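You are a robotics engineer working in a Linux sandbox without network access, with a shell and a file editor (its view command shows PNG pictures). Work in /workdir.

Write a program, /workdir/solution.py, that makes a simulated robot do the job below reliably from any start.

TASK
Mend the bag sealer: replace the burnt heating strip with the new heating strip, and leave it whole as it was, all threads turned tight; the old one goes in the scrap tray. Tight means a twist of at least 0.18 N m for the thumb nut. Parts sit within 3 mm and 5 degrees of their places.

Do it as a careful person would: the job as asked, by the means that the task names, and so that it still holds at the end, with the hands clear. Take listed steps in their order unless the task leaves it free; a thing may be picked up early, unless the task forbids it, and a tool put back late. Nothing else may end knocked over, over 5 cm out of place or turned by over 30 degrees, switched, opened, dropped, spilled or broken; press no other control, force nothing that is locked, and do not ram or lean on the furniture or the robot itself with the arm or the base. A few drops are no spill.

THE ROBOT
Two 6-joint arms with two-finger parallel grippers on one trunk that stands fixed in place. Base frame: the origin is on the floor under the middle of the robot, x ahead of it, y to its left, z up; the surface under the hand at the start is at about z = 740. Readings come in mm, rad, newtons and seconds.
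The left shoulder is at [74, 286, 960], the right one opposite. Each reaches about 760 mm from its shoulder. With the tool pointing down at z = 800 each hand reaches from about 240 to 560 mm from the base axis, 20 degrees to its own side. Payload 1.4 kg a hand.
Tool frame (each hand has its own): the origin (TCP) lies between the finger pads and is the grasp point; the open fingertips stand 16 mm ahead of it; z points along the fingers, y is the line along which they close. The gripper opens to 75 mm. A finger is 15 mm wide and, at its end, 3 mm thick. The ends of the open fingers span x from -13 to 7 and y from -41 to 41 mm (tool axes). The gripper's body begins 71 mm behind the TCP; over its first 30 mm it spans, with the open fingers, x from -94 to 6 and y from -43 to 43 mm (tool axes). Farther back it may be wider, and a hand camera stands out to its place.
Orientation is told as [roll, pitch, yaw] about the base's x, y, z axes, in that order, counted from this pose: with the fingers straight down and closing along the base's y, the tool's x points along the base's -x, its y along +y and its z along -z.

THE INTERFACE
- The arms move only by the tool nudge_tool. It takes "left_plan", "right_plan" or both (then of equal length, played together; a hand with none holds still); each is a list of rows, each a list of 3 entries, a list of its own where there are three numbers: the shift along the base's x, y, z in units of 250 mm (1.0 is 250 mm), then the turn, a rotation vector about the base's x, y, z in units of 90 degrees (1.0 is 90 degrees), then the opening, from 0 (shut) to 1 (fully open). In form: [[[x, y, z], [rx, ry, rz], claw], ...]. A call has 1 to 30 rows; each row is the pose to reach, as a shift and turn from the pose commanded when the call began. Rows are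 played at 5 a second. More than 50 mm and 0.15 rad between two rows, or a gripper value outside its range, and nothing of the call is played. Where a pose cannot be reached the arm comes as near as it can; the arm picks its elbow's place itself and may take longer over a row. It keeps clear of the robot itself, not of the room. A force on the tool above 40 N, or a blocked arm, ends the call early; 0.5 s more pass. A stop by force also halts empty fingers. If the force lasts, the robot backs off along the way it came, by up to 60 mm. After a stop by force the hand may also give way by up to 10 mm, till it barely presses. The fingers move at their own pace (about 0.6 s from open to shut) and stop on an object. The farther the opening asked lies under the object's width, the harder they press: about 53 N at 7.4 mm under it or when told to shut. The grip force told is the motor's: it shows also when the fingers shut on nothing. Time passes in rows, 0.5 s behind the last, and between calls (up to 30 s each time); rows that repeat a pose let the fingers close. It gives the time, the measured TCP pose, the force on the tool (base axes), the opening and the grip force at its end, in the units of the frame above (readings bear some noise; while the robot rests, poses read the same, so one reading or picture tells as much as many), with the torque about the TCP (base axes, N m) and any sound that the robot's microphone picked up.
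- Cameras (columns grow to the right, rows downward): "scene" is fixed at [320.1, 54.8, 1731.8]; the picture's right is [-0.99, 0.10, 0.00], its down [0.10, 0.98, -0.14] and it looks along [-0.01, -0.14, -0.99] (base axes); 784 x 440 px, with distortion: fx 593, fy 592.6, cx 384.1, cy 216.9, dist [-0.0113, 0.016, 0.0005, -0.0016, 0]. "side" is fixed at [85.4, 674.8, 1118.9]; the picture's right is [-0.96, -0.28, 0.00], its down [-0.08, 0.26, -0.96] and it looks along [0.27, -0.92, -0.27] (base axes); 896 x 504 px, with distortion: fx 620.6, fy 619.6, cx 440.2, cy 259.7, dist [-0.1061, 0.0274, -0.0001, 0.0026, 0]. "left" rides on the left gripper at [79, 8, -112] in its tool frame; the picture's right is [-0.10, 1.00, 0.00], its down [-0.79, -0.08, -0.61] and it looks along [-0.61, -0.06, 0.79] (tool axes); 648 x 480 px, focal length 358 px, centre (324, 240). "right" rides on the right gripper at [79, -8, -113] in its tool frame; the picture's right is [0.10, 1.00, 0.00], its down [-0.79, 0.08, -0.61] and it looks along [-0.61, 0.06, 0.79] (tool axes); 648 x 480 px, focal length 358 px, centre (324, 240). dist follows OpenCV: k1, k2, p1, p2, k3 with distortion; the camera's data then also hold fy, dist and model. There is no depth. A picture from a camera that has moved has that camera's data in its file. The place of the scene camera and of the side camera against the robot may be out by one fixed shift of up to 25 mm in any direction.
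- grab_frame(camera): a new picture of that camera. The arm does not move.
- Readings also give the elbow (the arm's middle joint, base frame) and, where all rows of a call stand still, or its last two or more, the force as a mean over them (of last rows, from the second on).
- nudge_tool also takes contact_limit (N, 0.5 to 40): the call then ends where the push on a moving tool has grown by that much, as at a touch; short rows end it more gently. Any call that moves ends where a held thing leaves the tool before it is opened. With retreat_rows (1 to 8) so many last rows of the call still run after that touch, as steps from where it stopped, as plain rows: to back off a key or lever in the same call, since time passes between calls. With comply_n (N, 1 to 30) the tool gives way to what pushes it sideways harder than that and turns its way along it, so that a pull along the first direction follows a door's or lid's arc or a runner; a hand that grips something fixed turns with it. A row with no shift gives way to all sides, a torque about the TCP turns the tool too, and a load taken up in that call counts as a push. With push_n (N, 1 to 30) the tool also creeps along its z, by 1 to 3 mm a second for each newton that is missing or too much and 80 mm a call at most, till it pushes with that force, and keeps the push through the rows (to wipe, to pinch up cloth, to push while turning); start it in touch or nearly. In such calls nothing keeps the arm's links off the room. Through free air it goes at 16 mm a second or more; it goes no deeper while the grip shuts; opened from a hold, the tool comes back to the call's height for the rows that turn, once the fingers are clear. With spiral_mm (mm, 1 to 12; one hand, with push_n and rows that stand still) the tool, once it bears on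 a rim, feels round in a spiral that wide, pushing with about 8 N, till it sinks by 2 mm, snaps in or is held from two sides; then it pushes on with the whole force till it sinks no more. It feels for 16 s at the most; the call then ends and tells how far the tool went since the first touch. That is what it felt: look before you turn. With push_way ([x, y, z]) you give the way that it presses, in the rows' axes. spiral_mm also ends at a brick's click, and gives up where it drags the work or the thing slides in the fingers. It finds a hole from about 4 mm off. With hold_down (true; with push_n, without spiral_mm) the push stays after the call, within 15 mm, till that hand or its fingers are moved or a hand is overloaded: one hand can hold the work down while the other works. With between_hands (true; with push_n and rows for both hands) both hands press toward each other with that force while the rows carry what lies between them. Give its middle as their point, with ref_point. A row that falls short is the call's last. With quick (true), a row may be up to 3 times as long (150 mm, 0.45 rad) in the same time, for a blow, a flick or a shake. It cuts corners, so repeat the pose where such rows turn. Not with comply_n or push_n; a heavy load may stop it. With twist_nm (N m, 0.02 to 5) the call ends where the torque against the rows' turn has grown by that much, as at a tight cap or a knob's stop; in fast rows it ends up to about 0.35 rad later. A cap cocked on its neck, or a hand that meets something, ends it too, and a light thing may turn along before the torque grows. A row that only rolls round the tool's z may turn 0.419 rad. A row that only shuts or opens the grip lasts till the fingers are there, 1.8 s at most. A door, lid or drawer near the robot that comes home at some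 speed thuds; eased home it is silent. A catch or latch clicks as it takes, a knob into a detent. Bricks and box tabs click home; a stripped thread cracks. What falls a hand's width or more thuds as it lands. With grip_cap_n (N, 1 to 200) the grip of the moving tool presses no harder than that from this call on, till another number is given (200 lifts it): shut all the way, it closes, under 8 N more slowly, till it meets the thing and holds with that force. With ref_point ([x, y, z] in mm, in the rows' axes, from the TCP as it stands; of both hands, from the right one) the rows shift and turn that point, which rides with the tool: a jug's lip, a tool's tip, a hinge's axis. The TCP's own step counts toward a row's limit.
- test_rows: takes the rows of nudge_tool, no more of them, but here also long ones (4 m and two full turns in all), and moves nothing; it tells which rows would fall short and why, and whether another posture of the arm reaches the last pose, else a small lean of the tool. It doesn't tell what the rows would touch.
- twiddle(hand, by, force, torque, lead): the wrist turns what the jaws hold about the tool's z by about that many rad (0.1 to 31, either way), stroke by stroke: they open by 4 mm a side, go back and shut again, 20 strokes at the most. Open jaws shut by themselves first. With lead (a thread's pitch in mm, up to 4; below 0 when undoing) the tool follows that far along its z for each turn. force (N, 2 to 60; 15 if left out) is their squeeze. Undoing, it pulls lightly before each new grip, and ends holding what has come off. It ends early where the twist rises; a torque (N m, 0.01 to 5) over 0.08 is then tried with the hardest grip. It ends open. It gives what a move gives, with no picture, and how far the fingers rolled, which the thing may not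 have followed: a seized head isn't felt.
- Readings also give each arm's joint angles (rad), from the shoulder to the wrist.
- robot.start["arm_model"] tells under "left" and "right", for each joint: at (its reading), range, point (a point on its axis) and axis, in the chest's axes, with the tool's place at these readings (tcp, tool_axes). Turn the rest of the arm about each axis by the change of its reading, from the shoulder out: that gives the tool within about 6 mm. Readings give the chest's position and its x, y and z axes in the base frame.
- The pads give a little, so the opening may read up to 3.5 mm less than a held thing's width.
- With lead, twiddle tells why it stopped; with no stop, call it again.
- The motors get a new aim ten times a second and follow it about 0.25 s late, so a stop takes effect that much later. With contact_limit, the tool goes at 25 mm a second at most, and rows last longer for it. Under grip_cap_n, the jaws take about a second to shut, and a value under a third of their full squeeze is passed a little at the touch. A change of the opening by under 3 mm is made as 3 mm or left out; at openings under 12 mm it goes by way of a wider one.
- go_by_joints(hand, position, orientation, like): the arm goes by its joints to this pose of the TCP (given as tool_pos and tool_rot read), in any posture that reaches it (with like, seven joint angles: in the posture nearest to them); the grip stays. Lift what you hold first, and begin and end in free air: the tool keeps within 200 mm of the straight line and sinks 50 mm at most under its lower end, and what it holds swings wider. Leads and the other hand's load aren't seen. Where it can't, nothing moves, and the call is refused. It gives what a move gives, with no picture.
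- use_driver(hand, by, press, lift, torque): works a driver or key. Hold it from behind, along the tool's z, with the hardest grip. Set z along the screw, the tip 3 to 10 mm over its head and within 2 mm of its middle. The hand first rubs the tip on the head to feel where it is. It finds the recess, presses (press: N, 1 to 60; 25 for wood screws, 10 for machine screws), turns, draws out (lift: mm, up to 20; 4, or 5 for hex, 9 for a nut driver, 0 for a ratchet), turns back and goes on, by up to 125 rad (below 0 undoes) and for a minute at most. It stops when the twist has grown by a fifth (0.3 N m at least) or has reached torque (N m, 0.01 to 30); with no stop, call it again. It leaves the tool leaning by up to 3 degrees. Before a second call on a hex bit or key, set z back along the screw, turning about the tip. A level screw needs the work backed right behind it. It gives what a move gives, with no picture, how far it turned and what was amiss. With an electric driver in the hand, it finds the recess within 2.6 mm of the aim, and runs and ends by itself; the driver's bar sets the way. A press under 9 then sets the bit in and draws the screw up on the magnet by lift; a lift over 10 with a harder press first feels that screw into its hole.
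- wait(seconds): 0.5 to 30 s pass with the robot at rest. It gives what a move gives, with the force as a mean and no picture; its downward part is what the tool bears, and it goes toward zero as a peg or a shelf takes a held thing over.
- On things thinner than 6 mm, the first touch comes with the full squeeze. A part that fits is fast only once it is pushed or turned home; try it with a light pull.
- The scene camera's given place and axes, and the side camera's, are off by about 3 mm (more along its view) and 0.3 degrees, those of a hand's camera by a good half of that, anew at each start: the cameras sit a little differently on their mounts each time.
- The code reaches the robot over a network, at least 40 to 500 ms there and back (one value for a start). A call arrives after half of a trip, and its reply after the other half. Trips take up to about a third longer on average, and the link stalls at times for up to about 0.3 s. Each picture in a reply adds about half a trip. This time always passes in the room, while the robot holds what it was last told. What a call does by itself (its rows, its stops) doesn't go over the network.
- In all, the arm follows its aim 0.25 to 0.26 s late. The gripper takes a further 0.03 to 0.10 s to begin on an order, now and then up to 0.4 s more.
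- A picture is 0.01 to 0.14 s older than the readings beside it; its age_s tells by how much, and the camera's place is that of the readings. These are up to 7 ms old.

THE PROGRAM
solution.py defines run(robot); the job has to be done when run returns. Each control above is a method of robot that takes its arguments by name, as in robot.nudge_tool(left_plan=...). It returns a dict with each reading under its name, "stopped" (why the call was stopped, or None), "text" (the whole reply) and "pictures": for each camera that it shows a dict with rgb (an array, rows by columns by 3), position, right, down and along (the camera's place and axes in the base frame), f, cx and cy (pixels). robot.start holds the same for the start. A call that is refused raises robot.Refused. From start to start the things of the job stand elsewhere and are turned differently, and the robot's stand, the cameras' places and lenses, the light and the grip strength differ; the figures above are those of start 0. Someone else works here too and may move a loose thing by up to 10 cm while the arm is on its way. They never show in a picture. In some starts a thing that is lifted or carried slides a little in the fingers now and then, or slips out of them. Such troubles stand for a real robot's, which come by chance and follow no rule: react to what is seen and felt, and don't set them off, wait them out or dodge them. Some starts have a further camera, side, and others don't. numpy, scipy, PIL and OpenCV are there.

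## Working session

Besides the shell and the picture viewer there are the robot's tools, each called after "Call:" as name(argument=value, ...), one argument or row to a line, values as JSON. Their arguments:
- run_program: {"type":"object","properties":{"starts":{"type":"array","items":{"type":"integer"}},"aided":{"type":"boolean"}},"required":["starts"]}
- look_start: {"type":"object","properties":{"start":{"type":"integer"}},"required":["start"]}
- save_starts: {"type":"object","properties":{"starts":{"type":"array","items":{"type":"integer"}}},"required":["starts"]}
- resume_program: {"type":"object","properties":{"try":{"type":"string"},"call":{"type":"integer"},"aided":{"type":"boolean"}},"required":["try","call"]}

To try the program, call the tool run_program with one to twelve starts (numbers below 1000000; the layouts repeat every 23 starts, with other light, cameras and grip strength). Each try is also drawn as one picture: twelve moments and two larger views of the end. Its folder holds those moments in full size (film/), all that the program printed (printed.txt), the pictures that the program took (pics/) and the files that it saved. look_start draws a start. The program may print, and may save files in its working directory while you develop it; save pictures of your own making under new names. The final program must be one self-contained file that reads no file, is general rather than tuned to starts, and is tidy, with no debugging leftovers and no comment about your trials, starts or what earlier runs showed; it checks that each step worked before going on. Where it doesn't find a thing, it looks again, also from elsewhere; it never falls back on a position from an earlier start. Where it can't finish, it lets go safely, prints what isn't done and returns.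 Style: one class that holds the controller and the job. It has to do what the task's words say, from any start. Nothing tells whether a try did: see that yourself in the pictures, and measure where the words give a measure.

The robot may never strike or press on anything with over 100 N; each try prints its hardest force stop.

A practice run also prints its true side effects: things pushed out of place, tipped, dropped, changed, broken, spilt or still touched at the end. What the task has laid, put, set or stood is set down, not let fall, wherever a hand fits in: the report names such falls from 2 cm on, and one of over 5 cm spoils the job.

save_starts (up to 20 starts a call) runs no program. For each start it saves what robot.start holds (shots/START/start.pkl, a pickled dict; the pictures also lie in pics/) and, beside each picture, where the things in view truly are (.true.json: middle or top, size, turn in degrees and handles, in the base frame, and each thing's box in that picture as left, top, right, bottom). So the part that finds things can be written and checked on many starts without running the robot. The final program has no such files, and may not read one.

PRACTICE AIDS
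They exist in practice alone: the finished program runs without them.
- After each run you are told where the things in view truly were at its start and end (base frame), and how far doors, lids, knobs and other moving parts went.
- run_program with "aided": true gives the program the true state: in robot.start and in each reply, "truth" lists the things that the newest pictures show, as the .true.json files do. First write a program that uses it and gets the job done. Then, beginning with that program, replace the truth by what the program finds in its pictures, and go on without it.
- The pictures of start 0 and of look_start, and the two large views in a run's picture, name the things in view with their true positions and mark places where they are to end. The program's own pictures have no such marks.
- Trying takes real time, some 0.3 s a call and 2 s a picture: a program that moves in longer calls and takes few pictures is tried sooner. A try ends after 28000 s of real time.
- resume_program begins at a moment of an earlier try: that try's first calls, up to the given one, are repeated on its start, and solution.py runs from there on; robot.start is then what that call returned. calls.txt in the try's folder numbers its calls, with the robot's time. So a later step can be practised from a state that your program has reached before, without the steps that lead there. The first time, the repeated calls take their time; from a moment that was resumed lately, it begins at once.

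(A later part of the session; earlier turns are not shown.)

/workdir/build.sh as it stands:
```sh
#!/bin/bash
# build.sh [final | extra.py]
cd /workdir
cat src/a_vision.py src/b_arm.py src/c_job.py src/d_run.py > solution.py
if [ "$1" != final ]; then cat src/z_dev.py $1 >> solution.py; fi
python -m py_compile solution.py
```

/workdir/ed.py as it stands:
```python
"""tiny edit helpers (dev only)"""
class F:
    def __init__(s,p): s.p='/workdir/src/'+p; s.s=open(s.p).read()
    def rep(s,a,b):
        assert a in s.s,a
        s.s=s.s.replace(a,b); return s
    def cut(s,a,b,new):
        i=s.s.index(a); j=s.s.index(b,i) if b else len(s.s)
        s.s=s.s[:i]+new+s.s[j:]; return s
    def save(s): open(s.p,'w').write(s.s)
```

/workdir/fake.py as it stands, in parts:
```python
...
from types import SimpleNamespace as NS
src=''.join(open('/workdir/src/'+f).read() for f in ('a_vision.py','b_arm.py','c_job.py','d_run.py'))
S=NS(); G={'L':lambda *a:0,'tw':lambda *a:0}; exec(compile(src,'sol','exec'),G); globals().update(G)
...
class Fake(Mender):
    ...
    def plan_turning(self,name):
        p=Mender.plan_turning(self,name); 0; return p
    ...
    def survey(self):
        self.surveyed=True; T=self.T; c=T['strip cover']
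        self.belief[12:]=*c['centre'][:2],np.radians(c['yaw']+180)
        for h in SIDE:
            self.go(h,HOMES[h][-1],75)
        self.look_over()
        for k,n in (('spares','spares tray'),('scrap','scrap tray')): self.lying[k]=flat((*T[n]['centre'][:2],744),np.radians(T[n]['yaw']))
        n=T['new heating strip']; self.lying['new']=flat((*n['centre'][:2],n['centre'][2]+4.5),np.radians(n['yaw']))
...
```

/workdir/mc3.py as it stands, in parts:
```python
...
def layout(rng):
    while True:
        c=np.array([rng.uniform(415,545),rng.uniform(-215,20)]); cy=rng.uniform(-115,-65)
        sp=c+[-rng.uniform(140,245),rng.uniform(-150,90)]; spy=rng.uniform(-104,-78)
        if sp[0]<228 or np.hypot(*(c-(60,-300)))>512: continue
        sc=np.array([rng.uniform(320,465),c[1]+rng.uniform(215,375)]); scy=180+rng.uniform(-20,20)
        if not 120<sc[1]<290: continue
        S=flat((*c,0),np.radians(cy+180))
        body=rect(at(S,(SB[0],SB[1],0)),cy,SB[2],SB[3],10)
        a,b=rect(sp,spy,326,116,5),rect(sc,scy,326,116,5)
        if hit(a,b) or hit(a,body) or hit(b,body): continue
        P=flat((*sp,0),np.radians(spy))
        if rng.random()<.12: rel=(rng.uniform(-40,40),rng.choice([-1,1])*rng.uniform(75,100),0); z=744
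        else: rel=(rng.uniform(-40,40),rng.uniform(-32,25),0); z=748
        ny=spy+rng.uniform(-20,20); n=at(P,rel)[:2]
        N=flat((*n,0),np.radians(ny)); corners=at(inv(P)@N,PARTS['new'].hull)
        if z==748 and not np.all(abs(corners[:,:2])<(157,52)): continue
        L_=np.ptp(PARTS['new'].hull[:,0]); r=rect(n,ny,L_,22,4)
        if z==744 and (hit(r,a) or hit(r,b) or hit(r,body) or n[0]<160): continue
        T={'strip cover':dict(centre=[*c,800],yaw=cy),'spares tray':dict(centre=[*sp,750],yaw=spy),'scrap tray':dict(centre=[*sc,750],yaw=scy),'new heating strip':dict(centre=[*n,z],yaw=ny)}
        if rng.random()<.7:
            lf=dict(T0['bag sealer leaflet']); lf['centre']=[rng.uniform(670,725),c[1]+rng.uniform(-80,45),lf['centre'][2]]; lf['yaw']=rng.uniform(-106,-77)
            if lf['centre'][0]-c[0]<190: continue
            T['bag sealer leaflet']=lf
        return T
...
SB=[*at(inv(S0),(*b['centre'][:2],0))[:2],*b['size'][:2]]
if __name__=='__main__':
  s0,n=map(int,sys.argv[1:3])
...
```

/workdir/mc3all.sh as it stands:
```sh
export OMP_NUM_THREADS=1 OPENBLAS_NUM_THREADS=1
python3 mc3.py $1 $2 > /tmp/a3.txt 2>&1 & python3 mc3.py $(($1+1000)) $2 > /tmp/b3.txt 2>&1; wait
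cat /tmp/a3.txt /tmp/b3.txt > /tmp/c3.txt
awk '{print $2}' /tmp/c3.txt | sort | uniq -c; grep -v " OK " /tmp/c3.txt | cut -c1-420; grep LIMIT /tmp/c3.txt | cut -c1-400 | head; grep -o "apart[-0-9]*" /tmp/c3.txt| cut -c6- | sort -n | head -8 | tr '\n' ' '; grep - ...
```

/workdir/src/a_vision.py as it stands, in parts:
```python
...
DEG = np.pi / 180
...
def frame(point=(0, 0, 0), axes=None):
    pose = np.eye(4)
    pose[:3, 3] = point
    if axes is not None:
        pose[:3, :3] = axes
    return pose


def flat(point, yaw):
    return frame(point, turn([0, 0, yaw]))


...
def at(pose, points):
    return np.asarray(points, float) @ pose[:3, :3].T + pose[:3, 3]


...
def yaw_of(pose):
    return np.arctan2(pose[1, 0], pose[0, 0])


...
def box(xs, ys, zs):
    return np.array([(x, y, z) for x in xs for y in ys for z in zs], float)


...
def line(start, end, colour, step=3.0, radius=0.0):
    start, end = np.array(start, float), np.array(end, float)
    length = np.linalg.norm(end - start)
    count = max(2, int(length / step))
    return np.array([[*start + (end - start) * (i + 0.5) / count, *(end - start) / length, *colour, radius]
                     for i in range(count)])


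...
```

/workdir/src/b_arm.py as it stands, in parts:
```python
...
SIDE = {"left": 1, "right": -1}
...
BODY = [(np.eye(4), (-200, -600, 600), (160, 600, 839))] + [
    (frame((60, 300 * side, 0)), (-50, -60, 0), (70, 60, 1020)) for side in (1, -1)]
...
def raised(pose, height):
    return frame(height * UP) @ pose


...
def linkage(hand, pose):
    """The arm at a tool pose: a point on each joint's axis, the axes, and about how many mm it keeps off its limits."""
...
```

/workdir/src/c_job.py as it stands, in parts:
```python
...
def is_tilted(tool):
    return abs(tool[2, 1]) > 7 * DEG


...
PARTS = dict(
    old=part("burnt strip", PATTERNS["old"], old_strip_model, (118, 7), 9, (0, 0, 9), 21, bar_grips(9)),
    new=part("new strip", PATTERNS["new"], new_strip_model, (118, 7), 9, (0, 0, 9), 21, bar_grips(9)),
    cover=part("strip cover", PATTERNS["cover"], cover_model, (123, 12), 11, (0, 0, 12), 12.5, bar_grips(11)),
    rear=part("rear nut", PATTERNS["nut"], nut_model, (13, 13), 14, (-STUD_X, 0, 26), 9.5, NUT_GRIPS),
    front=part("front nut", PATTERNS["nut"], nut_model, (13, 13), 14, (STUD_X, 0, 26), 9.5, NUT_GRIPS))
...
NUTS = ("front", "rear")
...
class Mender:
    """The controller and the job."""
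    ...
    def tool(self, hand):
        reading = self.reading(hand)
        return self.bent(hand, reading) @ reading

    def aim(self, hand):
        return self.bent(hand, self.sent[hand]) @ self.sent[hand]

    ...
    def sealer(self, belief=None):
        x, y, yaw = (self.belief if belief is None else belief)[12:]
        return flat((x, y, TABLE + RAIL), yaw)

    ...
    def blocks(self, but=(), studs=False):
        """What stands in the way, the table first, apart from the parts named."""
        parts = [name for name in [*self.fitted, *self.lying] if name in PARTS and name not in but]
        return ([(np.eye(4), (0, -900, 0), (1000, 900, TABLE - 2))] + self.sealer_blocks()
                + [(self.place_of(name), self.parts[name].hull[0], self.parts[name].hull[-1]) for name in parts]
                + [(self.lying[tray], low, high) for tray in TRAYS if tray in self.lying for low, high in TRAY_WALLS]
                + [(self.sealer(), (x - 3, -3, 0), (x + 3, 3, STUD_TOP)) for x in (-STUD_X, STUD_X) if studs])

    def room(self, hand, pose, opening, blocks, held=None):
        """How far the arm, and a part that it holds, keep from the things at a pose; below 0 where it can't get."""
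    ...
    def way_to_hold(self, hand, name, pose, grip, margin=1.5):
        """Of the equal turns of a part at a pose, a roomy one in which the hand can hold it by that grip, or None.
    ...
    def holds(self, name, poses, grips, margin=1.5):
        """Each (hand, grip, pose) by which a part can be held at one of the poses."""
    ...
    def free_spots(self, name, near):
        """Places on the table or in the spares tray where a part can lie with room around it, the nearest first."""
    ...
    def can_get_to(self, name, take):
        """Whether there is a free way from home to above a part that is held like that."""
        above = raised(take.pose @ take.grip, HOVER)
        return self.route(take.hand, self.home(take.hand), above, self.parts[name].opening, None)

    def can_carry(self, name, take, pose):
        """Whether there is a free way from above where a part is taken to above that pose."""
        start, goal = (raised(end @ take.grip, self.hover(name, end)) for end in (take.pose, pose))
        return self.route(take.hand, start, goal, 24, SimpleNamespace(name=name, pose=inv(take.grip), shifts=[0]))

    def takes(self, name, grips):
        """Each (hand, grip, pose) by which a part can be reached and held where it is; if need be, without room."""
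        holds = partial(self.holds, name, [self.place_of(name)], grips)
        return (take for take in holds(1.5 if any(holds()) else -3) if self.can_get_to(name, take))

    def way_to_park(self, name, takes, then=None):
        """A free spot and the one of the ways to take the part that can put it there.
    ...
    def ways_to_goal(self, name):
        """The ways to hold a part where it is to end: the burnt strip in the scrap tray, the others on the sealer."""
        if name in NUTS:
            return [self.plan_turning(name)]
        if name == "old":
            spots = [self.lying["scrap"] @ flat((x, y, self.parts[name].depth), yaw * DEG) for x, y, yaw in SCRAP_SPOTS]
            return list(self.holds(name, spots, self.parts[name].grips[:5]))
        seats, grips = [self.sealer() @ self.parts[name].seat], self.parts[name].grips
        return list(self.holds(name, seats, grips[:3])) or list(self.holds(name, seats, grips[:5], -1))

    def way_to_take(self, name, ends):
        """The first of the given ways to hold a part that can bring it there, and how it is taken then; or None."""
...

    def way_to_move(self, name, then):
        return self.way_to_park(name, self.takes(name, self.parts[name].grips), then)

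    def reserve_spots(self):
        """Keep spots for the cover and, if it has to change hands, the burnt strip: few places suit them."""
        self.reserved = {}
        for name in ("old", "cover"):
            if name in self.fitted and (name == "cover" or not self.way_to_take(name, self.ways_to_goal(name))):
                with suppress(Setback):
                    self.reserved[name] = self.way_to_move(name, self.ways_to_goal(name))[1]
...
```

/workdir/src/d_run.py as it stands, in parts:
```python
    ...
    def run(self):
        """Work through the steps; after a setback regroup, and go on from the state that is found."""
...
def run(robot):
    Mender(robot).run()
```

```bash
cd /workdir && cat > t46.py <<'EOF'
import sys
from mc3 import *
from collections import Counter
def draw(m,fn,spots=()):
    im=np.full((700,1200,3),255,np.uint8); P=lambda p:(int(600-p[1]),int(700-p[0]))
    for pose,lo,hi in m.blocks()[1:]+BODY:
        c=at(pose,box(*zip(lo,hi))); cv2.polylines(im,[cv2.convexHull(np.array([P(p) for p in c]))],1,(0,0,0),1)
    for p,col in spots: cv2.line(im,P(at(p,(-123,0,0))),P(at(p,(123,0,0))),col,1)
    cv2.imwrite(fn,im)
if __name__=='__main__':
  for seed in map(int,sys.argv[1:]):
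    rng=np.random.default_rng(seed); m=Fake(seed%23); m.T=layout(rng); m.survey(); name='cover'
    then=m.ways_to_goal(name); takes=list(m.takes(name,m.parts[name].grips)); gi=lambda t:[g is t.grip for g in m.parts[name].grips].index(True)
    print(seed,[(t.hand[0],gi(t)) for t in takes])
    spots=list(m.free_spots(name,takes[0].pose)); print(len(spots)); S=[]
    for spot in spots:
        ok=any(all(m.way_to_hold(h.hand,name,frame(sh)@spot,h.grip) is not None for sh in box((-6,6),(-6,6),(0,))) for h in then)
        ok1=any(m.way_to_hold(h.hand,name,spot,h.grip) is not None for h in then)
        S.append((spot,(0,160,0) if ok else (255,0,0) if ok1 else (200,200,255)))
        if ok1:
            r=[]
            for take in takes[:4]:
                way=m.way_to_hold(take.hand,name,spot,take.grip,1.5)
                if way is None: continue
                put=SimpleNamespace(hand=take.hand,grip=take.grip,pose=way)
                r.append((take.hand[0],gi(take),round(m.room(take.hand,raised(way@take.grip,60),32,m.blocks())),bool(m.can_carry(name,take,way)),bool(m.can_get_to(name,put))))
            print('  ',spot[:2,3].round(),round(yaw_of(spot)/DEG),ok,r)
    draw(m,f'/tmp/sp{seed}.png',sorted(S,key=lambda s:-s[1][2]))
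EOF
python3 t46.py 82 1098 | cut -c1-200 | head -70; python3 -c "
import cv2,numpy as np
cv2.imwrite('/tmp/sp.png',np.vstack([cv2.imread('/tmp/sp82.png'),cv2.imread('/tmp/sp1098.png')]))"
```

```text
82 [('r', 0), ('l', 5), ('r', 6), ('l', 7), ('r', 8), ('l', 9), ('r', 10), ('l', 11), ('r', 12), ('l', 13), ('r', 14), ('l', 15), ('l', 17), ('l', 19), ('l', 21), ('l', 23), ('r', 26), ('r', 28), ('l'
188
   [375.  10.] 87 False [('r', 0, 27, True, True), ('l', 5, 64, True, True), ('r', 6, 30, True, True), ('l', 7, 63, True, True)]
   [375.  25.] 87 False [('r', 0, 31, True, True), ('l', 5, 64, True, True), ('r', 6, 34, True, True), ('l', 7, 63, True, True)]
   [390.  25.] 72 True [('r', 0, 35, True, True), ('l', 5, 41, True, True), ('r', 6, 37, True, True), ('l', 7, 44, True, True)]
   [360.  25.] 102 False [('r', 0, 29, True, True), ('l', 5, 50, True, True), ('r', 6, 32, True, True), ('l', 7, 50, True, True)]
   [330. 115.] -3 True [('r', 0, 56, True, True), ('l', 5, 56, True, True)]
   [345. 130.] -3 True [('r', 0, 50, True, True), ('l', 5, 53, True, True), ('l', 7, 55, True, True)]
   [330. 115.] 12 True [('r', 0, 49, True, True), ('l', 5, 48, True, True), ('r', 6, 53, True, True)]
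   [330. 130.] -3 True [('r', 0, 50, True, True), ('l', 5, 53, True, True)]
   [330. 100.] -3 True [('r', 0, 51, True, True), ('l', 5, 49, True, True), ('r', 6, 54, True, True)]
   [345. 115.] -3 True [('r', 0, 56, True, True), ('l', 5, 55, True, True), ('l', 7, 54, True, True)]
   [330. 100.] -18 True [('r', 0, 54, True, True), ('l', 5, 58, True, True), ('r', 6, 55, True, True)]
   [300. 115.] -18 True [('r', 0, 65, True, True), ('r', 6, 64, True, True)]
1098 [('r', 0), ('r', 2), ('r', 5), ('r', 6), ('r', 7), ('r', 8), ('l', 9), ('r', 10), ('l', 11), ('r', 12), ('l', 13), ('r', 14), ('l', 17), ('l', 19), ('l', 21), ('l', 23), ('r', 25), ('r', 26), ('r
711
   [375. -50.] 68 False [('r', 0, 31, True, True), ('r', 2, 31, True, True), ('r', 6, 34, True, True)]
   [375. -65.] 68 False [('r', 0, 26, True, True), ('r', 2, 26, True, True), ('r', 6, 29, True, True)]
   [360. -95.] 68 False [('r', 0, 29, True, True), ('r', 2, 29, True, True), ('r', 6, 32, True, True)]
   [ 345. -140.] 68 False [('r', 0, 27, True, True), ('r', 2, 26, True, True), ('r', 6, 30, True, True)]
   [360. -80.] 68 True [('r', 0, 34, True, True), ('r', 2, 34, True, True), ('r', 6, 37, True, True)]
   [375. -35.] 68 True [('r', 0, 36, True, True), ('r', 2, 36, True, True), ('r', 6, 39, True, True)]
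   [ 345. -125.] 68 False [('r', 0, 32, True, True), ('r', 2, 31, True, True), ('r', 6, 34, True, True)]
   [360. -65.] 68 True [('r', 0, 39, True, True), ('r', 2, 39, True, True), ('r', 6, 42, True, True)]
   [360. -35.] 83 True [('r', 0, 32, True, True), ('r', 2, 32, True, True), ('r', 6, 35, True, True)]
   [ 345. -110.] 68 True [('r', 0, 37, True, True), ('r', 2, 37, True, True), ('r', 6, 39, True, True)]
   [345. -95.] 83 False [('r', 2, 25, True, True), ('r', 6, 28, True, True)]
   [360. -50.] 83 False [('r', 0, 27, True, True), ('r', 2, 28, True, True), ('r', 6, 30, True, True)]
   [360. -20.] 83 True [('r', 0, 37, True, True), ('r', 2, 38, True, True), ('r', 6, 40, True, True)]
   [ 330. -170.] 68 False [('r', 0, 21, True, True), ('r', 2, 28, True, True), ('r', 6, 33, True, True)]
   [360. -50.] 68 True [('r', 0, 44, True, True), ('r', 2, 44, True, True), ('r', 5, 36, True, True), ('r', 6, 47, True, True)]
   [390. -50.] 53 False [('r', 0, 35, True, True), ('r', 6, 39, True, True)]
   [345. -80.] 83 False [('r', 0, 30, True, True), ('r', 2, 30, True, True), ('r', 6, 33, True, True)]
   [345. -95.] 68 True [('r', 0, 42, True, True), ('r', 2, 42, True, True), ('r', 5, 34, True, True), ('r', 6, 44, True, True)]
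   [390. -35.] 53 True [('r', 0, 40, True, True), ('r', 6, 44, True, True)]
   [ 330. -155.] 68 True [('r', 0, 33, True, True), ('r', 2, 34, True, True), ('r', 6, 39, True, True)]
   [375. -20.] 83 False [('r', 2, 25, True, True), ('r', 6, 28, True, True)]
   [345. -65.] 83 True [('r', 0, 35, True, True), ('r', 2, 35, True, True), ('r', 6, 38, True, True)]
   [375. -20.] 68 True [('r', 0, 41, True, True), ('r', 2, 41, True, True), ('r', 5, 34, True, True), ('r', 6, 44, True, True)]
   [360. -35.] 68 True [('r', 0, 49, True, True), ('r', 2, 49, True, True), ('r', 5, 40, True, True), ('r', 6, 48, True, True)]
   [345. -50.] 83 True [('r', 0, 40, True, True), ('r', 2, 40, True, True), ('r', 5, 34, True, True), ('r', 6, 42, True, True)]
   [ 315. -215.] 68 False [('r', 0, 14, True, True), ('r', 2, 14, True, True), ('r', 6, 27, True, True)]
   [405.  55.] -7 True [('r', 0, 58, True, True), ('r', 2, 51, True, True), ('r', 5, 56, True, True), ('r', 6, -2, True, True)]
   [ 300. -260.] 68 False [('r', 2, 17, True, True), ('r', 6, 29, True, True)]
   [390.  55.] -7 True [('r', 0, 56, True, True), ('r', 2, 56, True, True), ('r', 5, 54, True, True), ('r', 6, 60, True, True)]
   [390.  70.] -22 True [('r', 0, 57, True, True), ('r', 2, 56, True, True), ('r', 5, 60, True, True)]
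   [405.  55.] -22 True [('r', 0, 62, True, True), ('r', 2, 52, True, True), ('r', 5, 64, True, True)]
   [420.  55.] -22 True [('r', 0, 59, True, True), ('r', 2, 45, True, True), ('r', 5, 57, True, True)]
   [420.  40.] -7 True [('r', 0, 54, True, True), ('r', 5, 49, True, True), ('r', 6, 0, True, True)]
   [375.  55.] -7 True [('r', 0, 54, True, True), ('r', 2, 54, True, True), ('r', 5, 53, True, True), ('r', 6, 58, True, True)]
   [375.  70.] -22 True [('r', 0, 59, True, True), ('r', 2, 59, True, True), ('r', 5, 63, True, True)]
   [330.  70.] -7 True [('r', 0, 57, True, True), ('r', 2, 57, True, True), ('r', 5, 55, True, True), ('r', 6, 60, True, True)]
   [315.  70.] -22 True [('r', 0, 65, True, True), ('r', 2, 65, True, True), ('r', 5, 64, True, True), ('r', 6, 64, True, True)]
   [405.  70.] -22 True [('r', 0, 54, True, True), ('r', 2, 54, True, True), ('r', 5, 58, True, True)]
   [345.  85.] -22 True [('r', 0, 57, True, True), ('r', 2, 57, True, True), ('r', 5, 61, True, True), ('r', 6, -5, True, True)]
   [420.  55.] -7 True [('r', 0, 61, True, True), ('r', 2, -1, True, True), ('r', 5, 54, True, True)]
   [330.  85.] -22 True [('r', 0, 60, True, True), ('r', 2, 60, True, True), ('r', 5, 63, True, True), ('r', 6, 58, True, True)]
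   [405.  40.] -7 True [('r', 0, 51, True, True), ('r', 2, 43, True, True), ('r', 5, 49, True, True), ('r', 6, 55, True, True)]
   [345.  70.] -7 True [('r', 0, 58, True, True), ('r', 2, 58, True, True), ('r', 5, 57, True, True), ('r', 6, 62, True, True)]
   [420.  40.] -22 True [('r', 0, 57, True, True), ('r', 2, 38, True, True), ('r', 5, 53, True, True)]
   [315.  70.] -7 True [('r', 2, 55, True, True)]
   [360.  55.] -7 True [('r', 0, 53, True, True), ('r', 2, 53, True, True), ('r', 5, 51, True, True), ('r', 6, 56, True, True)]
   [315.  85.] -22 True [('r', 0, 63, True, True), ('r', 2, 63, True, True), ('r', 5, 64, True, True), ('r', 6, 61, True, True)]
   [390.  55.] -22 True [('r', 0, 65, True, True), ('r', 2, 61, True, True), ('r', 5, 64, True, True), ('r', 6, -7, True, True)]
   [330.  70.] -22 True [('r', 0, 65, True, True), ('r', 2, 65, True, True), ('r', 5, 64, True, True), ('r', 6, 64, True, True)]
   [360.  85.] -22 True [('r', 0, 54, True, True), ('r', 2, 54, True, True), ('r', 5, 58, True, True), ('r', 6, 49, True, True)]
   [420.  70.] -22 True [('r', 0, 52, True, True), ('r', 2, 33, True, True), ('r', 5, 56, True, True)]
   [360.  70.] -22 True [('r', 0, 62, True, True), ('r', 2, 62, True, True), ('r', 5, 64, True, True), ('r', 6, 61, True, True)]
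   [360.  70.] -7 True [('r', 0, 60, True, True), ('r', 2, 60, True, True), ('r', 5, 59, True, True), ('r', 6, 64, True, True)]
   [390.  40.] -7 True [('r', 0, 50, True, True), ('r', 2, 50, True, True), ('r', 5, 48, True, True), ('r', 6, 54, True, True)]
```

View /tmp/sp.png

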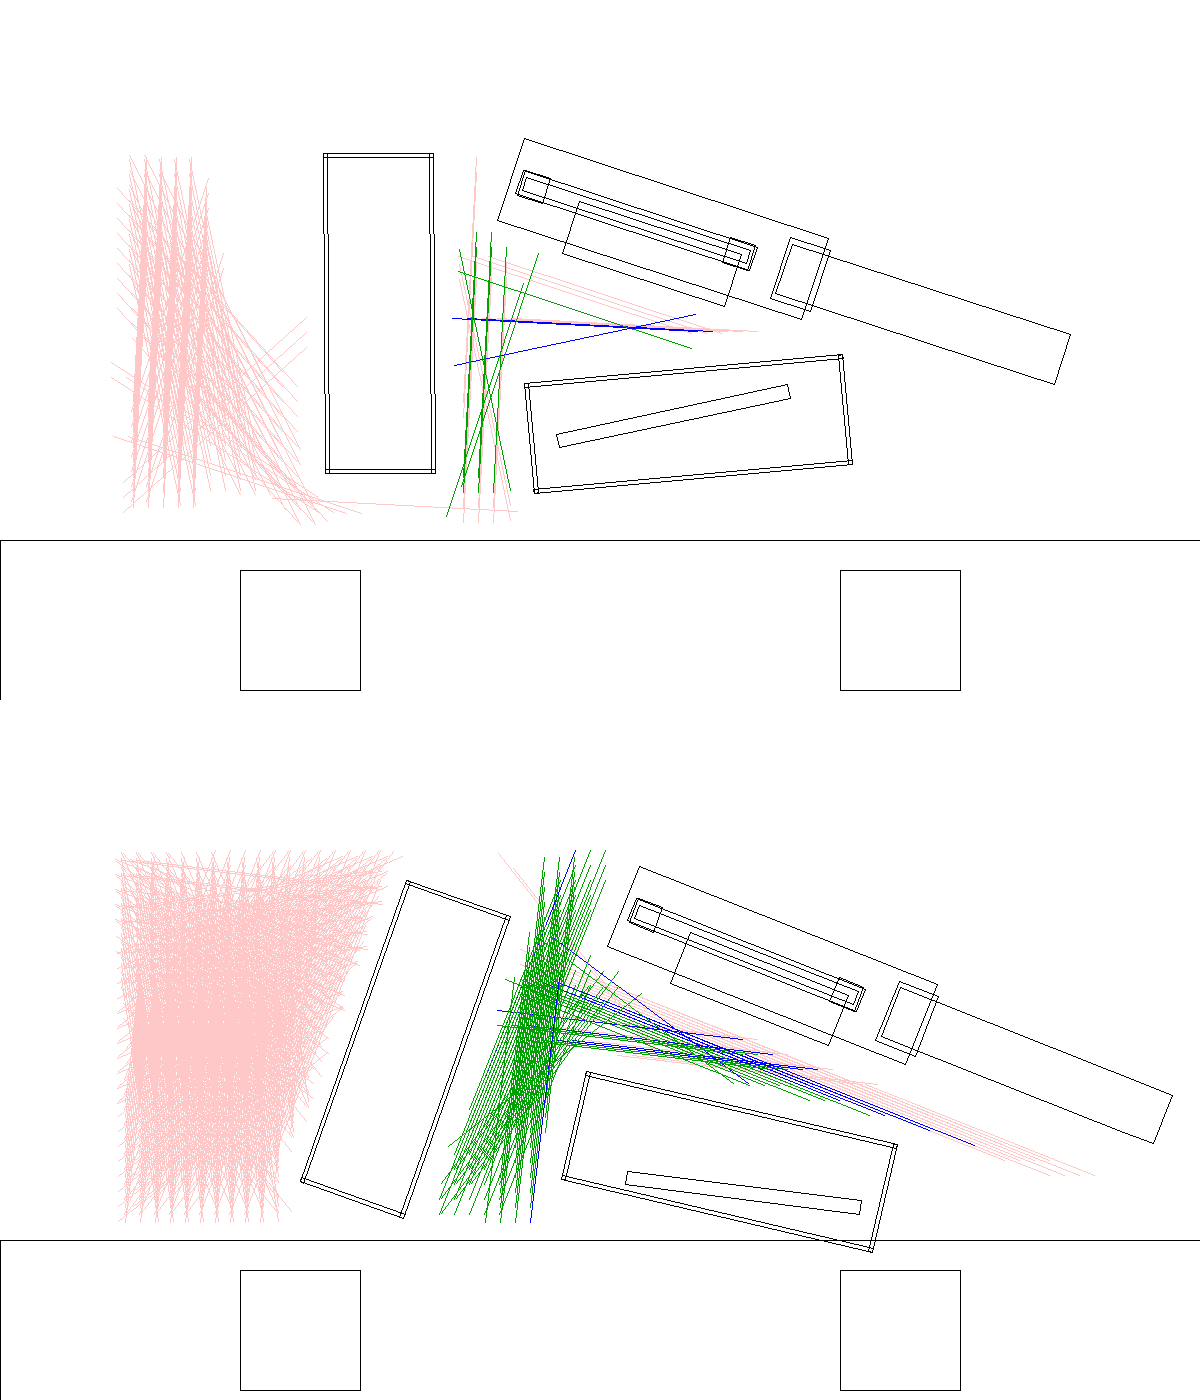

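```bash
cd /workdir && cat > t47.py <<'EOF'
from fake import *
def best(m):
    out=[]
    for hand in SIDE:
        for gi,g in enumerate(m.parts['cover'].grips[:5]):
            for k in (0,1):
                p=m.sealer()@m.parts['cover'].seat@flat((0,0,0),np.pi*k)
                if m.room(hand,p@g,32,m.blocks(PARTS)[1:])>0 : out.append((round(min(linkage(hand,p@g)[2],linkage(hand,raised(p@g,42))[2])),hand[0],gi,k))
    return sorted(out)[::-1][:3]
for s in range(23):
    m=Fake(s); c=m.T['strip cover']; m.belief[12:]=*c['centre'][:2],np.radians(c['yaw']+180)
    n=[at(m.sealer(),(x,0,0))[:2] for x in (-108,0,108)]
    print(s,m.belief[12:14].round(),round(m.belief[14]/DEG),'dist R',[round(np.hypot(*(q-(74,-286)))) for q in n],'L',[round(np.hypot(*(q-(74,286)))) for q in n],best(m))
EOF
python3 t47.py
```

```text
0 [480. -98.] 83 dist R [401, 447, 513] L [629, 559, 502] [(61, 'r', 1, 0), (43, 'r', 0, 0), (23, 'r', 2, 0)]
1 [476. -46.] 81 dist R [408, 468, 544] L [584, 521, 476] [(49, 'r', 1, 0), (26, 'r', 0, 0), (21, 'l', 4, 1)]
2 [449. -51.] 92 dist R [400, 443, 505] L [584, 504, 436] [(70, 'l', 4, 1), (62, 'r', 1, 0), (46, 'r', 0, 0)]
3 [475. -94.] 82 dist R [395, 445, 512] L [621, 552, 498] [(65, 'r', 1, 0), (46, 'r', 0, 0), (24, 'r', 2, 0)]
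4 [450. -20.] 83 dist R [396, 461, 539] L [550, 485, 437] [(58, 'r', 1, 0), (58, 'l', 4, 1), (42, 'l', 3, 1)]
5 [449. -16.] 91 dist R [410, 462, 531] L [557, 481, 421] [(81, 'l', 4, 1), (59, 'l', 3, 1), (49, 'r', 1, 0)]
6 [471. -94.] 76 dist R [381, 441, 517] L [610, 550, 505] [(75, 'r', 1, 0), (52, 'r', 0, 0), (23, 'r', 2, 0)]
7 [ 456. -170.] 67 dist R [340, 399, 476] L [651, 595, 554] [(107, 'r', 1, 0), (80, 'r', 0, 0), (51, 'r', 2, 0)]
8 [462. -34.] 105 dist R [441, 463, 507] L [594, 503, 420] [(95, 'l', 4, 1), (62, 'l', 3, 1), (30, 'r', 1, 0)]
9 [ 443. -106.] 81 dist R [360, 411, 481] L [610, 538, 480] [(97, 'r', 1, 0), (74, 'r', 0, 0), (47, 'r', 2, 0)]
10 [ 488. -151.] 93 dist R [421, 435, 475] L [688, 602, 524] [(54, 'r', 1, 0), (48, 'r', 0, 0), (41, 'r', 2, 0)]
11 [438. -85.] 111 dist R [415, 416, 444] L [620, 520, 423] [(99, 'l', 4, 1), (62, 'r', 1, 0), (62, 'r', 0, 0)]
12 [434. -68.] 76 dist R [353, 421, 503] L [567, 505, 460] [(97, 'r', 1, 0), (70, 'r', 0, 0), (35, 'r', 2, 0)]
13 [472. -81.] 100 dist R [428, 448, 491] L [631, 541, 460] [(56, 'l', 4, 1), (44, 'r', 1, 0), (36, 'r', 0, 0)]
14 [516. -98.] 70 dist R [414, 480, 560] L [632, 586, 556] [(42, 'r', 1, 0), (16, 'r', 0, 0), (-31, 'r', 2, 0)]
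15 [ 423. -140.] 81 dist R [334, 378, 445] L [628, 551, 486] [(105, 'r', 1, 0), (87, 'r', 0, 0), (66, 'r', 2, 0)]
16 [437. -98.] 111 dist R [411, 409, 434] L [630, 528, 431] [(93, 'l', 4, 1), (68, 'r', 0, 0), (67, 'r', 2, 0)]
17 [445.   6.] 96 dist R [425, 472, 538] L [544, 465, 399] [(104, 'l', 4, 1), (80, 'l', 3, 1), (55, 'l', 1, 1)]
18 [ 451. -196.] 98 dist R [392, 388, 412] L [707, 612, 521] [(80, 'r', 2, 0), (79, 'r', 0, 0), (74, 'r', 1, 0)]
19 [ 469. -201.] 80 dist R [377, 404, 456] L [703, 627, 562] [(87, 'r', 1, 0), (75, 'r', 0, 0), (60, 'r', 2, 0)]
20 [ 536. -160.] 88 dist R [459, 479, 521] L [719, 642, 576] [(17, 'r', 1, 0), (9, 'r', 2, 1), (9, 'r', 0, 0)]
21 [487. -71.] 98 dist R [441, 466, 512] L [631, 546, 470] [(44, 'l', 4, 1), (30, 'r', 1, 0), (20, 'r', 0, 0)]
22 [482. -34.] 90 dist R [433, 480, 544] L [591, 519, 460] [(44, 'l', 4, 1), (30, 'r', 1, 0), (22, 'l', 3, 1)]
```

```bash
cd /workdir && cat > t48.py <<'EOF'
from fake import *
m=Fake(0)
for R in (470,481):
  print('R',R)
  for y in range(-230,20,20):
    x=74+np.sqrt(R**2-(y+286)**2); row=[]
    for yaw in range(65,116,5):
        m.belief[12:]=x,y,yaw*DEG
        e=m.ways_to_goal('cover'); s='--'
        if e: s=e[0].hand[0]+str([g is e[0].grip for g in m.parts['cover'].grips].index(True))
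        n=''
        for nut in NUTS:
            try: m.plan_turning(nut)
            except Setback: n+=nut[0].upper()
        row.append('%-4s'%(s+n))
    print('%4d %4d'%(x,y),*row)
EOF
python3 t48.py
```

```text
R 470
 540 -230 r0   r0   r0   r0   r0   r0   r0   r0   r0   r0   r0  
 537 -210 r0   r0   r0   r0   r0   r0   r0   r0   r0   r0   r0  
 534 -190 r0   r0   r0   r0   r0   r0   r0   r0   r0   r0   r0  
 529 -170 r0   r0   r0   r0   r0   r0   r0   r0   r0   r0   r0  
 523 -150 r0   r0   r0   r0   r0   r0   r0   r0   r0   r0   r0  
 517 -130 r0   r0   r0   r0   r0   r0   r0   r0   r0   r0   r0  
 509 -110 r0   r0   r0   r0   r0   r0   r0   r0   r0   r0   r0  
 501  -90 r0   r0   r0   r0   r0   r0   r0   r0   r0   r0   r0  
 491  -70 r0   r0   r0   r0   r0   r0   r0   r0   r0   r0   r0  
 480  -50 r0   r0   r0   r0   r0   r0   r0   r0   r0   r0   r0  
 468  -30 r0   r0   r0   r0   r0   r0   r0   r0   r0   r0   r0  
 454  -10 r0   r0   r0   r0   r0   r0   r0   r0   r0   r0   r0  
 439   10 r0   r0   r0   r0   r0   r0   r0   r0   r0   r0   r0  
R 481
 551 -230 r0   r0   r0   r0   r0   r0   r0   r0   r0   r0   r0  
 548 -210 r0   r0   r0   r0   r0   r0   r0   r2   r0   r0   r0  
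 545 -190 r0   r0   r0   r0   r0   r0   r0   r0   r0   r0   r0  
 540 -170 r0   r0   r0   r0   r0   r0   r0   r0   r2   r0   r0  
 535 -150 r0   r0   r0   r0   r0   r0   r0   r0   r2   r2   r0  
 529 -130 r0   r0   r0   r0   r0   r0   r0   r0   r0   r2   r0  
 521 -110 r0   r0   r0   r0   r0   r0   r0   r0   r0   r2   r2  
 513  -90 r0   r0   r0   r0   r0   r0   r0   r0   r0   r2   r2  
 503  -70 r0   r0   r0   r0   r0   r0   r0   r0   r0   r0   r2  
 493  -50 r0   r0   r0   r0   r0   r0   r0   r0   r0   r0   l1  
 481  -30 r0   r0   r0   r0   r0   r0   r0   r0   r0   r0   l1  
 467  -10 r0   r0   r0   r0   r0   r0   r0   r0   r0   r0   r0  
 453   10 r0   r0   r0   r0   r0   r0   r0   r0   r0   r0   r0  
```

```bash
cd /workdir && cat > /tmp/e4.py <<'EOF'
import sys; sys.path.insert(0,'/workdir')
from ed import F
f=F('c_job.py')
f.rep('grips[:5], -1))','grips[:5], 0))')
f.rep('''    def way_to_move(self, name, then):
        return self.way_to_park(name, self.takes(name, self.parts[name].grips), then)
''','''    def way_to_move(self, name, then):
        """As way_to_park, by any grip. If need be the cover leaves the sealer for any spot, and is moved on later."""
        try:
            return self.way_to_park(name, self.takes(name, self.parts[name].grips), then)
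        except Setback:
            if then and name == "cover" and name in self.fitted:
                return self.way_to_move(name, None)
            raise
''')
f.save()
EOF
python3 /tmp/e4.py; awk 'length>120' src/[a-d]*.py; export OMP_NUM_THREADS=1 OPENBLAS_NUM_THREADS=1; (timeout 500 python3 mc3.py 82 1 & timeout 500 python3 mc3.py 1098 1; wait) | cut -c1-500; sed -n '/    def unscrew/,/    def start_nut/p' src/c_job.py
```

```text
82 OK str(479,-36,-108) spa(276,-89,-85) scr(386,221,180) new(284,-74,-78) bag(704,-98,-83) ->(315,115) ->(270,-215) cover:l10 ->(375,385) old:r0 ->(375,25) old:l0 ->(386,221) new:r0 cover:l0 ->(390,25) cover:r0 front:l15 rear:r0 t765 cpu115 leaf79 apart251 home(-340,69) 
1098 OK str(445,-146,-112) spa(238,-129,-103) scr(351,195,161) new(207,-143,-97) bag(681,-217,-102) new:r10 ->(240,-125) ->(345,70) ->(300,115) cover:r10 ->(285,-305) old:r0 ->(375,-35) old:l0 ->(351,195) new:r0 cover:r10 ->(240,-125) cover:r0 front:r15 rear:r0 t769 cpu182 leaf130 apart179 home(-340,0) 
    def unscrew(self, name):
        """Turn a nut off its stud and put it on the table."""
        plan = self.plan_turning(name)
        hand, thing = plan.hand, self.parts[name]
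        self.reserve_spots()
        _, spot = self.way_to_park(name, [plan])
        point = self.approach(name, plan)[:3, 3]
        if self.fitted[name] == THREAD:    # it has fallen back, and jams unless the thread takes it first
            self.swing(plan, point, plan.high, thing.opening)
            self.swing(plan, point, plan.low, 17)
            self.fitted[name] -= lead(plan.high - plan.low)
        for _ in range(60):
            self.swing(plan, point, plan.low, thing.opening)
            rise = min(lead(plan.high - plan.low), THREAD - self.fitted[name])
            self.fitted[name] += rise
            point = point + rise * UP
            self.swing(plan, point, plan.high, 17)
            if self.fitted[name] > THREAD - 0.4 and self.comes_off(name, hand, flat(point, plan.high)):
                self.go(hand, raised(plan.pose @ plan.grip, HOVER + THREAD))
                return self.put(spot)
        raise Setback(f"the {thing.title} doesn't come off")

    def start_nut(self, name, plan):
```

```bash
cd /workdir && sed -i 's/np.hypot(\*(c-(60,-300)))>512/np.hypot(*(c-(74,-286)))>482/' mc3.py && grep -c 482 mc3.py && bash mc3all.sh 2000 150
```

```text
1
Still running in the background as job /tmp/bash_jobs.1000/7676e9e2f737 (pid 9602).
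```

```bash
cd /workdir && sleep 570; wc -l /tmp/a3.txt /tmp/b3.txt; cat /tmp/a3.txt /tmp/b3.txt | grep -v " OK " | cut -c1-520
```

```text
  135 /tmp/a3.txt
  150 /tmp/b3.txt
  285 total
```

```bash
cd /workdir && cat /tmp/bash_jobs.1000/7676e9e2f737/stdout; echo; grep -o " \(cover\|old\|new\|front\|rear\):[lr][0-9]*" /tmp/c3.txt | sort | uniq -c | sort -k2 | awk '{printf "%s=%s ",$2,$1}'; echo; sort -t't' -k1 /tmp/c3.txt | awk '{for(i=1;i<=NF;i++) if($i~/^apart/ && substr($i,6)+0<30 || $i~/^leaf/ && substr($i,5)+0<35) print}' | cut -c1-400
```

```text
1
    300 OK
-38 10 13 14 24 28 42 53      10 home(-279,34)
      1 home(-279,69)
    279 home(-340,0)
      7 home(-340,34)
      3 home(-340,69)
30 48 52 58 61 
cover:l0=8 cover:l10=3 cover:r0=586 cover:r10=3 front:l15=128 front:l20=3 front:l25=6 front:l30=7 front:l35=3 front:r15=121 front:r20=5 front:r25=18 front:r30=8 front:r35=1 new:l0=6 new:l10=8 new:l15=1 new:l20=5 new:r0=289 new:r10=9 new:r25=2 old:l0=100 old:l10=46 old:l20=55 old:l30=26 old:r0=131 old:r10=18 old:r20=5 old:r30=1 rear:r0=51 rear:r10=113 rear:r15=136 
2001 OK str(470,-167,-91) spa(229,-213,-95) scr(465,173,169) new(219,-252,-111) bag(679,-217,-92) new:l20 ->(225,-215) ->(360,85) ->(300,-425) cover:r0 ->(405,10) old:r0 ->(360,-170) old:l10 ->(465,173) new:r0 cover:r0 front:r15 rear:r15 t755 cpu13 leaf114 apart28 home(-340,0) 
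2078 OK str(480,-85,-66) spa(237,-208,-102) scr(368,176,199) new(223,-206,-112) bag(711,-52,-78) new:l0 ->(240,-200) ->(300,-5) ->(360,-260) cover:r0 ->(420,-215) old:r0 ->(355,151) new:r0 cover:r0 front:l15 rear:r15 t712 cpu11 leaf115 apart24 home(-340,0) 
2124 OK str(433,-178,-72) spa(232,-237,-94) scr(419,156,194) new(214,-249,-104) new:l10 ->(225,-245) ->(330,25) ->(360,-500) cover:r0 ->(345,-305) old:r10 ->(424,137) new:r0 cover:r0 front:r15 rear:r15 t720 cpu11 leaf999 apart10 home(-340,0) 
2132 OK str(466,-116,-79) spa(316,-32,-88) scr(345,244,170) new(308,-17,-97) bag(724,-125,-105) ->(420,85) ->(300,-245) cover:r0 ->(345,-335) old:r0 ->(240,-245) old:l10 ->(362,221) new:r0 cover:r0 front:r15 rear:r15 t717 cpu13 leaf110 apart13 home(-340,0) 
3013 OK str(424,-125,-87) spa(264,-109,-97) scr(371,127,175) new(252,-122,-104) bag(672,-144,-87) ->(270,-320) ->(300,-395) cover:r0 ->(525,-95) old:r0 ->(371,127) new:r0 cover:r0 front:r15 rear:r15 t689 cpu9 leaf30 apart167 home(-340,0) 
3061 OK str(488,-212,-98) spa(328,-177,-90) scr(433,154,177) new(319,-151,-91) ->(420,70) ->(300,-380) cover:r0 ->(405,10) old:r0 ->(225,-245) old:l10 ->(433,154) new:r0 cover:r0 front:r15 rear:r15 t724 cpu11 leaf999 apart14 home(-340,0) 
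3073 OK str(452,-73,-114) spa(241,-214,-91) scr(411,270,176) new(261,-233,-94) bag(671,-116,-97) new:l10 ->(240,-215) ->(315,10) ->(345,70) cover:r0 ->(270,85) old:r0 ->(375,10) old:l0 ->(411,270) new:r0 cover:r0 front:l20 rear:r0 t726 cpu32 leaf108 apart-38 home(-279,34) 
```

```bash
cd /workdir && grep -E "cover:l|cover:r10" /tmp/c3.txt | cut -d' ' -f1,3,8- | cut -c1-230; echo; grep -E "new:[lr][0-9]+ cover" -o /tmp/c3.txt | sort | uniq -c; grep -E "cover:[lr][0-9]+ front" -o /tmp/c3.txt | sort | uniq -c; grep "old:l30" /tmp/c3.txt | head -4 | cut -d' ' -f1,3,8- | cut -c1-230; sed -n 95,155p src/z_dev.py
```

```text
2003 str(446,-33,-112) ->(315,85) ->(360,10) cover:l10 ->(405,310) old:l10 ->(390,187) new:r0 cover:l10 front:l15 rear:r0 t701 cpu12 leaf146 apart211 home(-279,69) 
2028 str(445,8,-104) ->(300,115) ->(285,40) cover:l0 ->(345,340) old:l0 ->(358,235) new:r0 cover:l0 front:l15 rear:r0 t696 cpu32 leaf94 apart203 home(-279,34) 
2109 str(482,-122,-113) ->(405,-35) ->(315,-95) cover:r10 ->(240,205) old:r0 ->(345,40) old:l0 ->(428,127) new:r0 cover:r0 front:r30 rear:r0 t731 cpu224 leaf115 apart90 home(-340,0) 
2142 str(445,-10,-105) new:r10 ->(270,-20) ->(420,400) ->(270,-245) cover:l0 ->(405,175) old:l0 ->(390,290) new:r0 cover:l0 front:l15 rear:r0 t725 cpu15 leaf109 apart213 home(-279,34) 
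3003 str(465,-71,-111) ->(315,40) ->(315,-20) cover:l10 ->(375,-35) old:r0 ->(367,137) new:r0 cover:r0 front:l25 rear:r0 t694 cpu77 leaf96 apart152 home(-279,34) 
3100 str(439,-21,-104) ->(300,115) ->(285,40) cover:l0 ->(405,310) old:l0 ->(424,199) new:r0 cover:l0 front:l15 rear:r0 t691 cpu11 leaf132 apart200 home(-279,34) 
3101 str(434,-19,-105) ->(270,25) cover:l0 ->(360,385) old:l0 ->(407,227) new:l10 cover:l0 front:l15 rear:r0 t695 cpu11 leaf999 apart145 home(-279,34) 
3135 str(477,-124,-108) ->(255,70) cover:r10 ->(285,25) old:r0 ->(390,-65) old:l0 ->(392,156) new:r0 cover:r10 front:r25 rear:r0 t726 cpu14 leaf999 apart192 home(-340,0) 

      5 new:l10 cover
    289 new:r0 cover
      6 new:r10 cover
      4 cover:l0 front
      1 cover:l10 front
    294 cover:r0 front
      1 cover:r10 front
2005 str(508,-101,-75) ->(360,115) ->(390,-305) cover:r0 ->(405,-125) old:l30 ->(394,223) new:r0 cover:r0 front:l20 rear:r15 t694 cpu10 leaf71 apart218 home(-340,0) 
2012 str(489,-122,-78) ->(390,115) ->(360,-320) cover:r0 ->(240,-50) old:l30 ->(393,213) new:r0 cover:r0 front:r15 rear:r15 t691 cpu10 leaf64 apart200 home(-340,0) 
2052 str(452,-106,-100) ->(315,85) ->(300,-305) cover:r0 ->(345,-110) old:l30 ->(397,161) new:r0 cover:r0 front:l15 rear:r10 t718 cpu9 leaf129 apart221 home(-340,0) 
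2074 str(460,-157,-87) ->(300,-395) cover:r0 ->(345,-215) old:l30 ->(398,183) new:r0 cover:r0 front:r15 rear:r15 t695 cpu11 leaf999 apart185 home(-340,0) 
                self.go(hand, raised(self.aim(hand), 0), touching=True)
                self.last[self.held.name] = self.tool(hand) @ self.held.pose; self.stray, self.held = self.held.name, None; self.lying.pop(self.stray, None)
                raise Setback('DROPPED the ' + self.stray)
            D['left'] = max(0, D['left'] - len(poses))
    return _play(self, hand, poses, openings, touching, **options)
Mender.play = _play2
_RESUME = None; _TODO = None
def run(robot):
    r = _Rb(robot)
    if _RESUME:
        import glob
        def dist(f):
            d = _pk.load(open(f, 'rb'))
            return sum(np.linalg.norm(d['sent'][h][:3, 3] - robot.start[h + '_tool_pos']) for h in SIDE) + (abs(d['_t'] - robot.start['time']) * 10 if '_t' in d else 0)
        f = min([f for pat in _RESUME for f in glob.glob('/workdir/runs/' + pat + '.pkl')], key=dist); print('resume', f[14:], round(dist(f), 1))
        m = Mender.__new__(Mender); m.__dict__.update(_pk.load(open(f, 'rb'))); m.robot, m.state = r, robot.start; [m.__dict__.setdefault(k, v) for k, v in dict(last={}, buried=False, searched=[], correction=frame(m.__dict__.get('shift', (0, 0, 0))), anchor=m.sealer()).items()]; m.parts = {k: ATTITUDES[k][m.__dict__.get('_att', {}).get(k, 0)] for k in PARTS}; _n[0] = int(f.split('ck')[-1][:-4])
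    else: m = Mender(r)
    _M[0] = m
    try: (_TODO or Mender.run)(m)
    except Exception as e:
        _tb.print_exc(file=_log); _log.flush(); print('EXC', repr(e)[:300])
    print('cpu %.0f' % _tm.process_time())
def _after_slip(m, name=None, most=9):
    m.sent = {h: m.reading(h) for h in SIDE}
    name = name or m.stray or (m.held and m.held.name) or next(n for n in NUTS if n in m.fitted)
    if m.held: m.last[name] = m.tool(m.held.hand) @ m.held.pose
    m.held = None; m.stray = name; m.lying.pop(name, None); m.fitted.pop(name, None); m.tries = 1; trouble = True
    for _ in range(most):
        try:
            if trouble: m.regroup()
            if not m.stray: break
            m.recover(); trouble, m.tries = None, 0
            if not m.stray: break
        except Setback as e:
            trouble = e; m.tries += 1; print('Setback', e)
            if m.tries > 2: break
    print('stray' if m.stray else 'recovered', name)

def _topple(m, name, att):
    """turn an upright loose part over on purpose"""
    m.sent = {h: m.reading(h) for h in SIDE}
    orig = PARTS[name]; PARTS[name] = ATTITUDES[name][att]; m.parts[name] = orig; m.stray = name
    way = m.way_to_pass(name)
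    m.grasp(name, way.take.hand, m.approach(name, way.take)); m.lift(); m.pass_over(way); m.set_aside()
    PARTS[name] = orig; m.last[name] = m.lying[name]; m.go_home()

def _topple_nut(m, name, att):
    m.sent = {h: m.reading(h) for h in SIDE}; m.stray = name
    for k in range(att):
        if k: facing = -m.examine(name)
        else: facing = None; m.parts[name] = ATTITUDES[name][2]
        way = m.way_to_roll(name, facing)
        m.grasp(name, way.take.hand, m.approach(name, way.take)); m.lift(); m.put(way.pose); m.lying[name] = way.spot
    m.last[name] = m.lying[name]; m.go_home()
def _series(m, cases):
    for name, att in cases:
        L('=== CASE', name, att)
        try: (_topple_nut if name in NUTS else _topple)(m, name, att)
        except Setback as e: print('toppling failed', e)
        L('=== TOPPLED'); t = m.state['time']; _after_slip(m, name, 6); print(name, att, 'took', round(m.state['time'] - t))
        if m.stray: break
```

```bash
cd /workdir && cat > x_force.py <<'EOF'

_wtg, _wtm = Mender.ways_to_goal, Mender.way_to_move
def _mode(self):
    x, y = self.belief[12:14]
    if 'mode' not in self.__dict__:
        self.mode = 'left' if y > -66 and x < 470 and self.belief[14] > 80 * DEG else 'tilt' if self.belief[14] < 80 * DEG else 'lean'; print('MODE', self.mode)
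    return self.mode
def _ways(self, name):
    mode, G = _mode(self), self.parts[name].grips
    if name in ('new', 'cover'):
        seats = [self.sealer() @ self.parts[name].seat]
        if mode == 'left': ways = [w for w in self.holds(name, seats, G[:5]) if w.hand == 'left']
        elif mode == 'lean': ways = [w for w in self.holds(name, seats, G[1:2], 0) if w.hand == 'right']
        else: ways = []
        return ways or _wtg(self, name)
    ways = _wtg(self, name)
    if name == 'old' and mode == 'lean' and 'old' in self.fitted:
        some = [w for w in ways if w.hand == 'left' and w.grip is G[4]]
        if self.way_to_take('old', some): return some
    return ways
def _move(self, name, then):
    if name == 'cover' and name in self.fitted and _mode(self) == 'tilt':
        takes = [t for t in self.takes(name, self.parts[name].grips[5:]) if t.hand == 'left']
        with suppress(Setback): return self.way_to_park(name, takes, None)
    return _wtm(self, name, then)
_g = Mender.grasp
def _grasp(self, name, hand, pose):
    z = self.tool(hand)[:3, 2]; print(name, hand[0], round(np.degrees(np.arccos(-z[2]))), 'T' * bool(is_tilted(self.aim(hand))), end=' | '); _g(self, name, hand, pose)
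Mender.ways_to_goal, Mender.way_to_move, Mender.grasp = _ways, _move, _grasp
EOF
cat > t49.py <<'EOF'
import fake
from fake import *
src=open('x_force.py').read().split('_g = Mender.grasp')[0]+'Mender.ways_to_goal, Mender.way_to_move = _ways, _move'
exec(src,fake.G)
for s in (17,5,4,8,1,13,21,22,12,6):
    m=Fake(s); m.run(); print(s,' '.join(m.notes))
EOF
python3 t49.py 2>&1 | grep -v mended | cut -c1-250; ./build.sh x_force.py
```

```text
MODE left
17 new:r0 ->(300,-5) ->(420,370) ->(345,-200) cover:r0 ->(270,-320) old:l0 ->(461,255) new:l0 cover:l30 front:l15 rear:r10
MODE left
5 new:r0 ->(240,-65) ->(300,175) ->(300,-320) cover:r0 ->(345,-140) old:l0 ->(391,277) new:l0 cover:l0 front:l15 rear:r10
MODE left
4 ->(300,160) ->(300,-260) cover:r0 ->(345,-20) old:l0 ->(344,268) new:l0 cover:l0 front:l15 rear:r0
MODE left
8 ->(390,175) ->(300,-245) cover:r0 ->(375,-215) old:l10 ->(383,276) new:l10 cover:l20 front:l15 rear:r15
MODE lean
1 ->(330,145) ->(300,-290) cover:r0 ->(390,85) old:l30 ->(405,264) new:r10 cover:r10 front:l15 rear:r0
MODE lean
13 ->(300,85) ->(360,-290) cover:r0 ->(360,-95) old:l30 ->(407,175) new:r10 cover:r10 front:l15 rear:r15
MODE lean
21 ->(420,250) ->(375,-275) cover:r0 ->(375,-80) old:r0 ->(347,146) new:r10 cover:r10 front:l15 rear:r10
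MODE lean
22 ->(300,175) ->(330,-215) cover:r0 ->(375,130) old:r0 ->(375,-50) old:l0 ->(338,276) new:r10 cover:r10 front:l15 rear:r10
MODE tilt
12 ->(390,280) ->(270,85) cover:l10 ->(330,-20) old:r0 ->(319,157) new:r0 cover:r0 front:l15 rear:r0
MODE tilt
6 ->(375,40) ->(375,-50) cover:l15 ->(405,250) old:r0 ->(300,-125) old:l0 ->(438,143) new:r0 cover:l0 ->(240,190) cover:r0 front:l25 rear:r0
```

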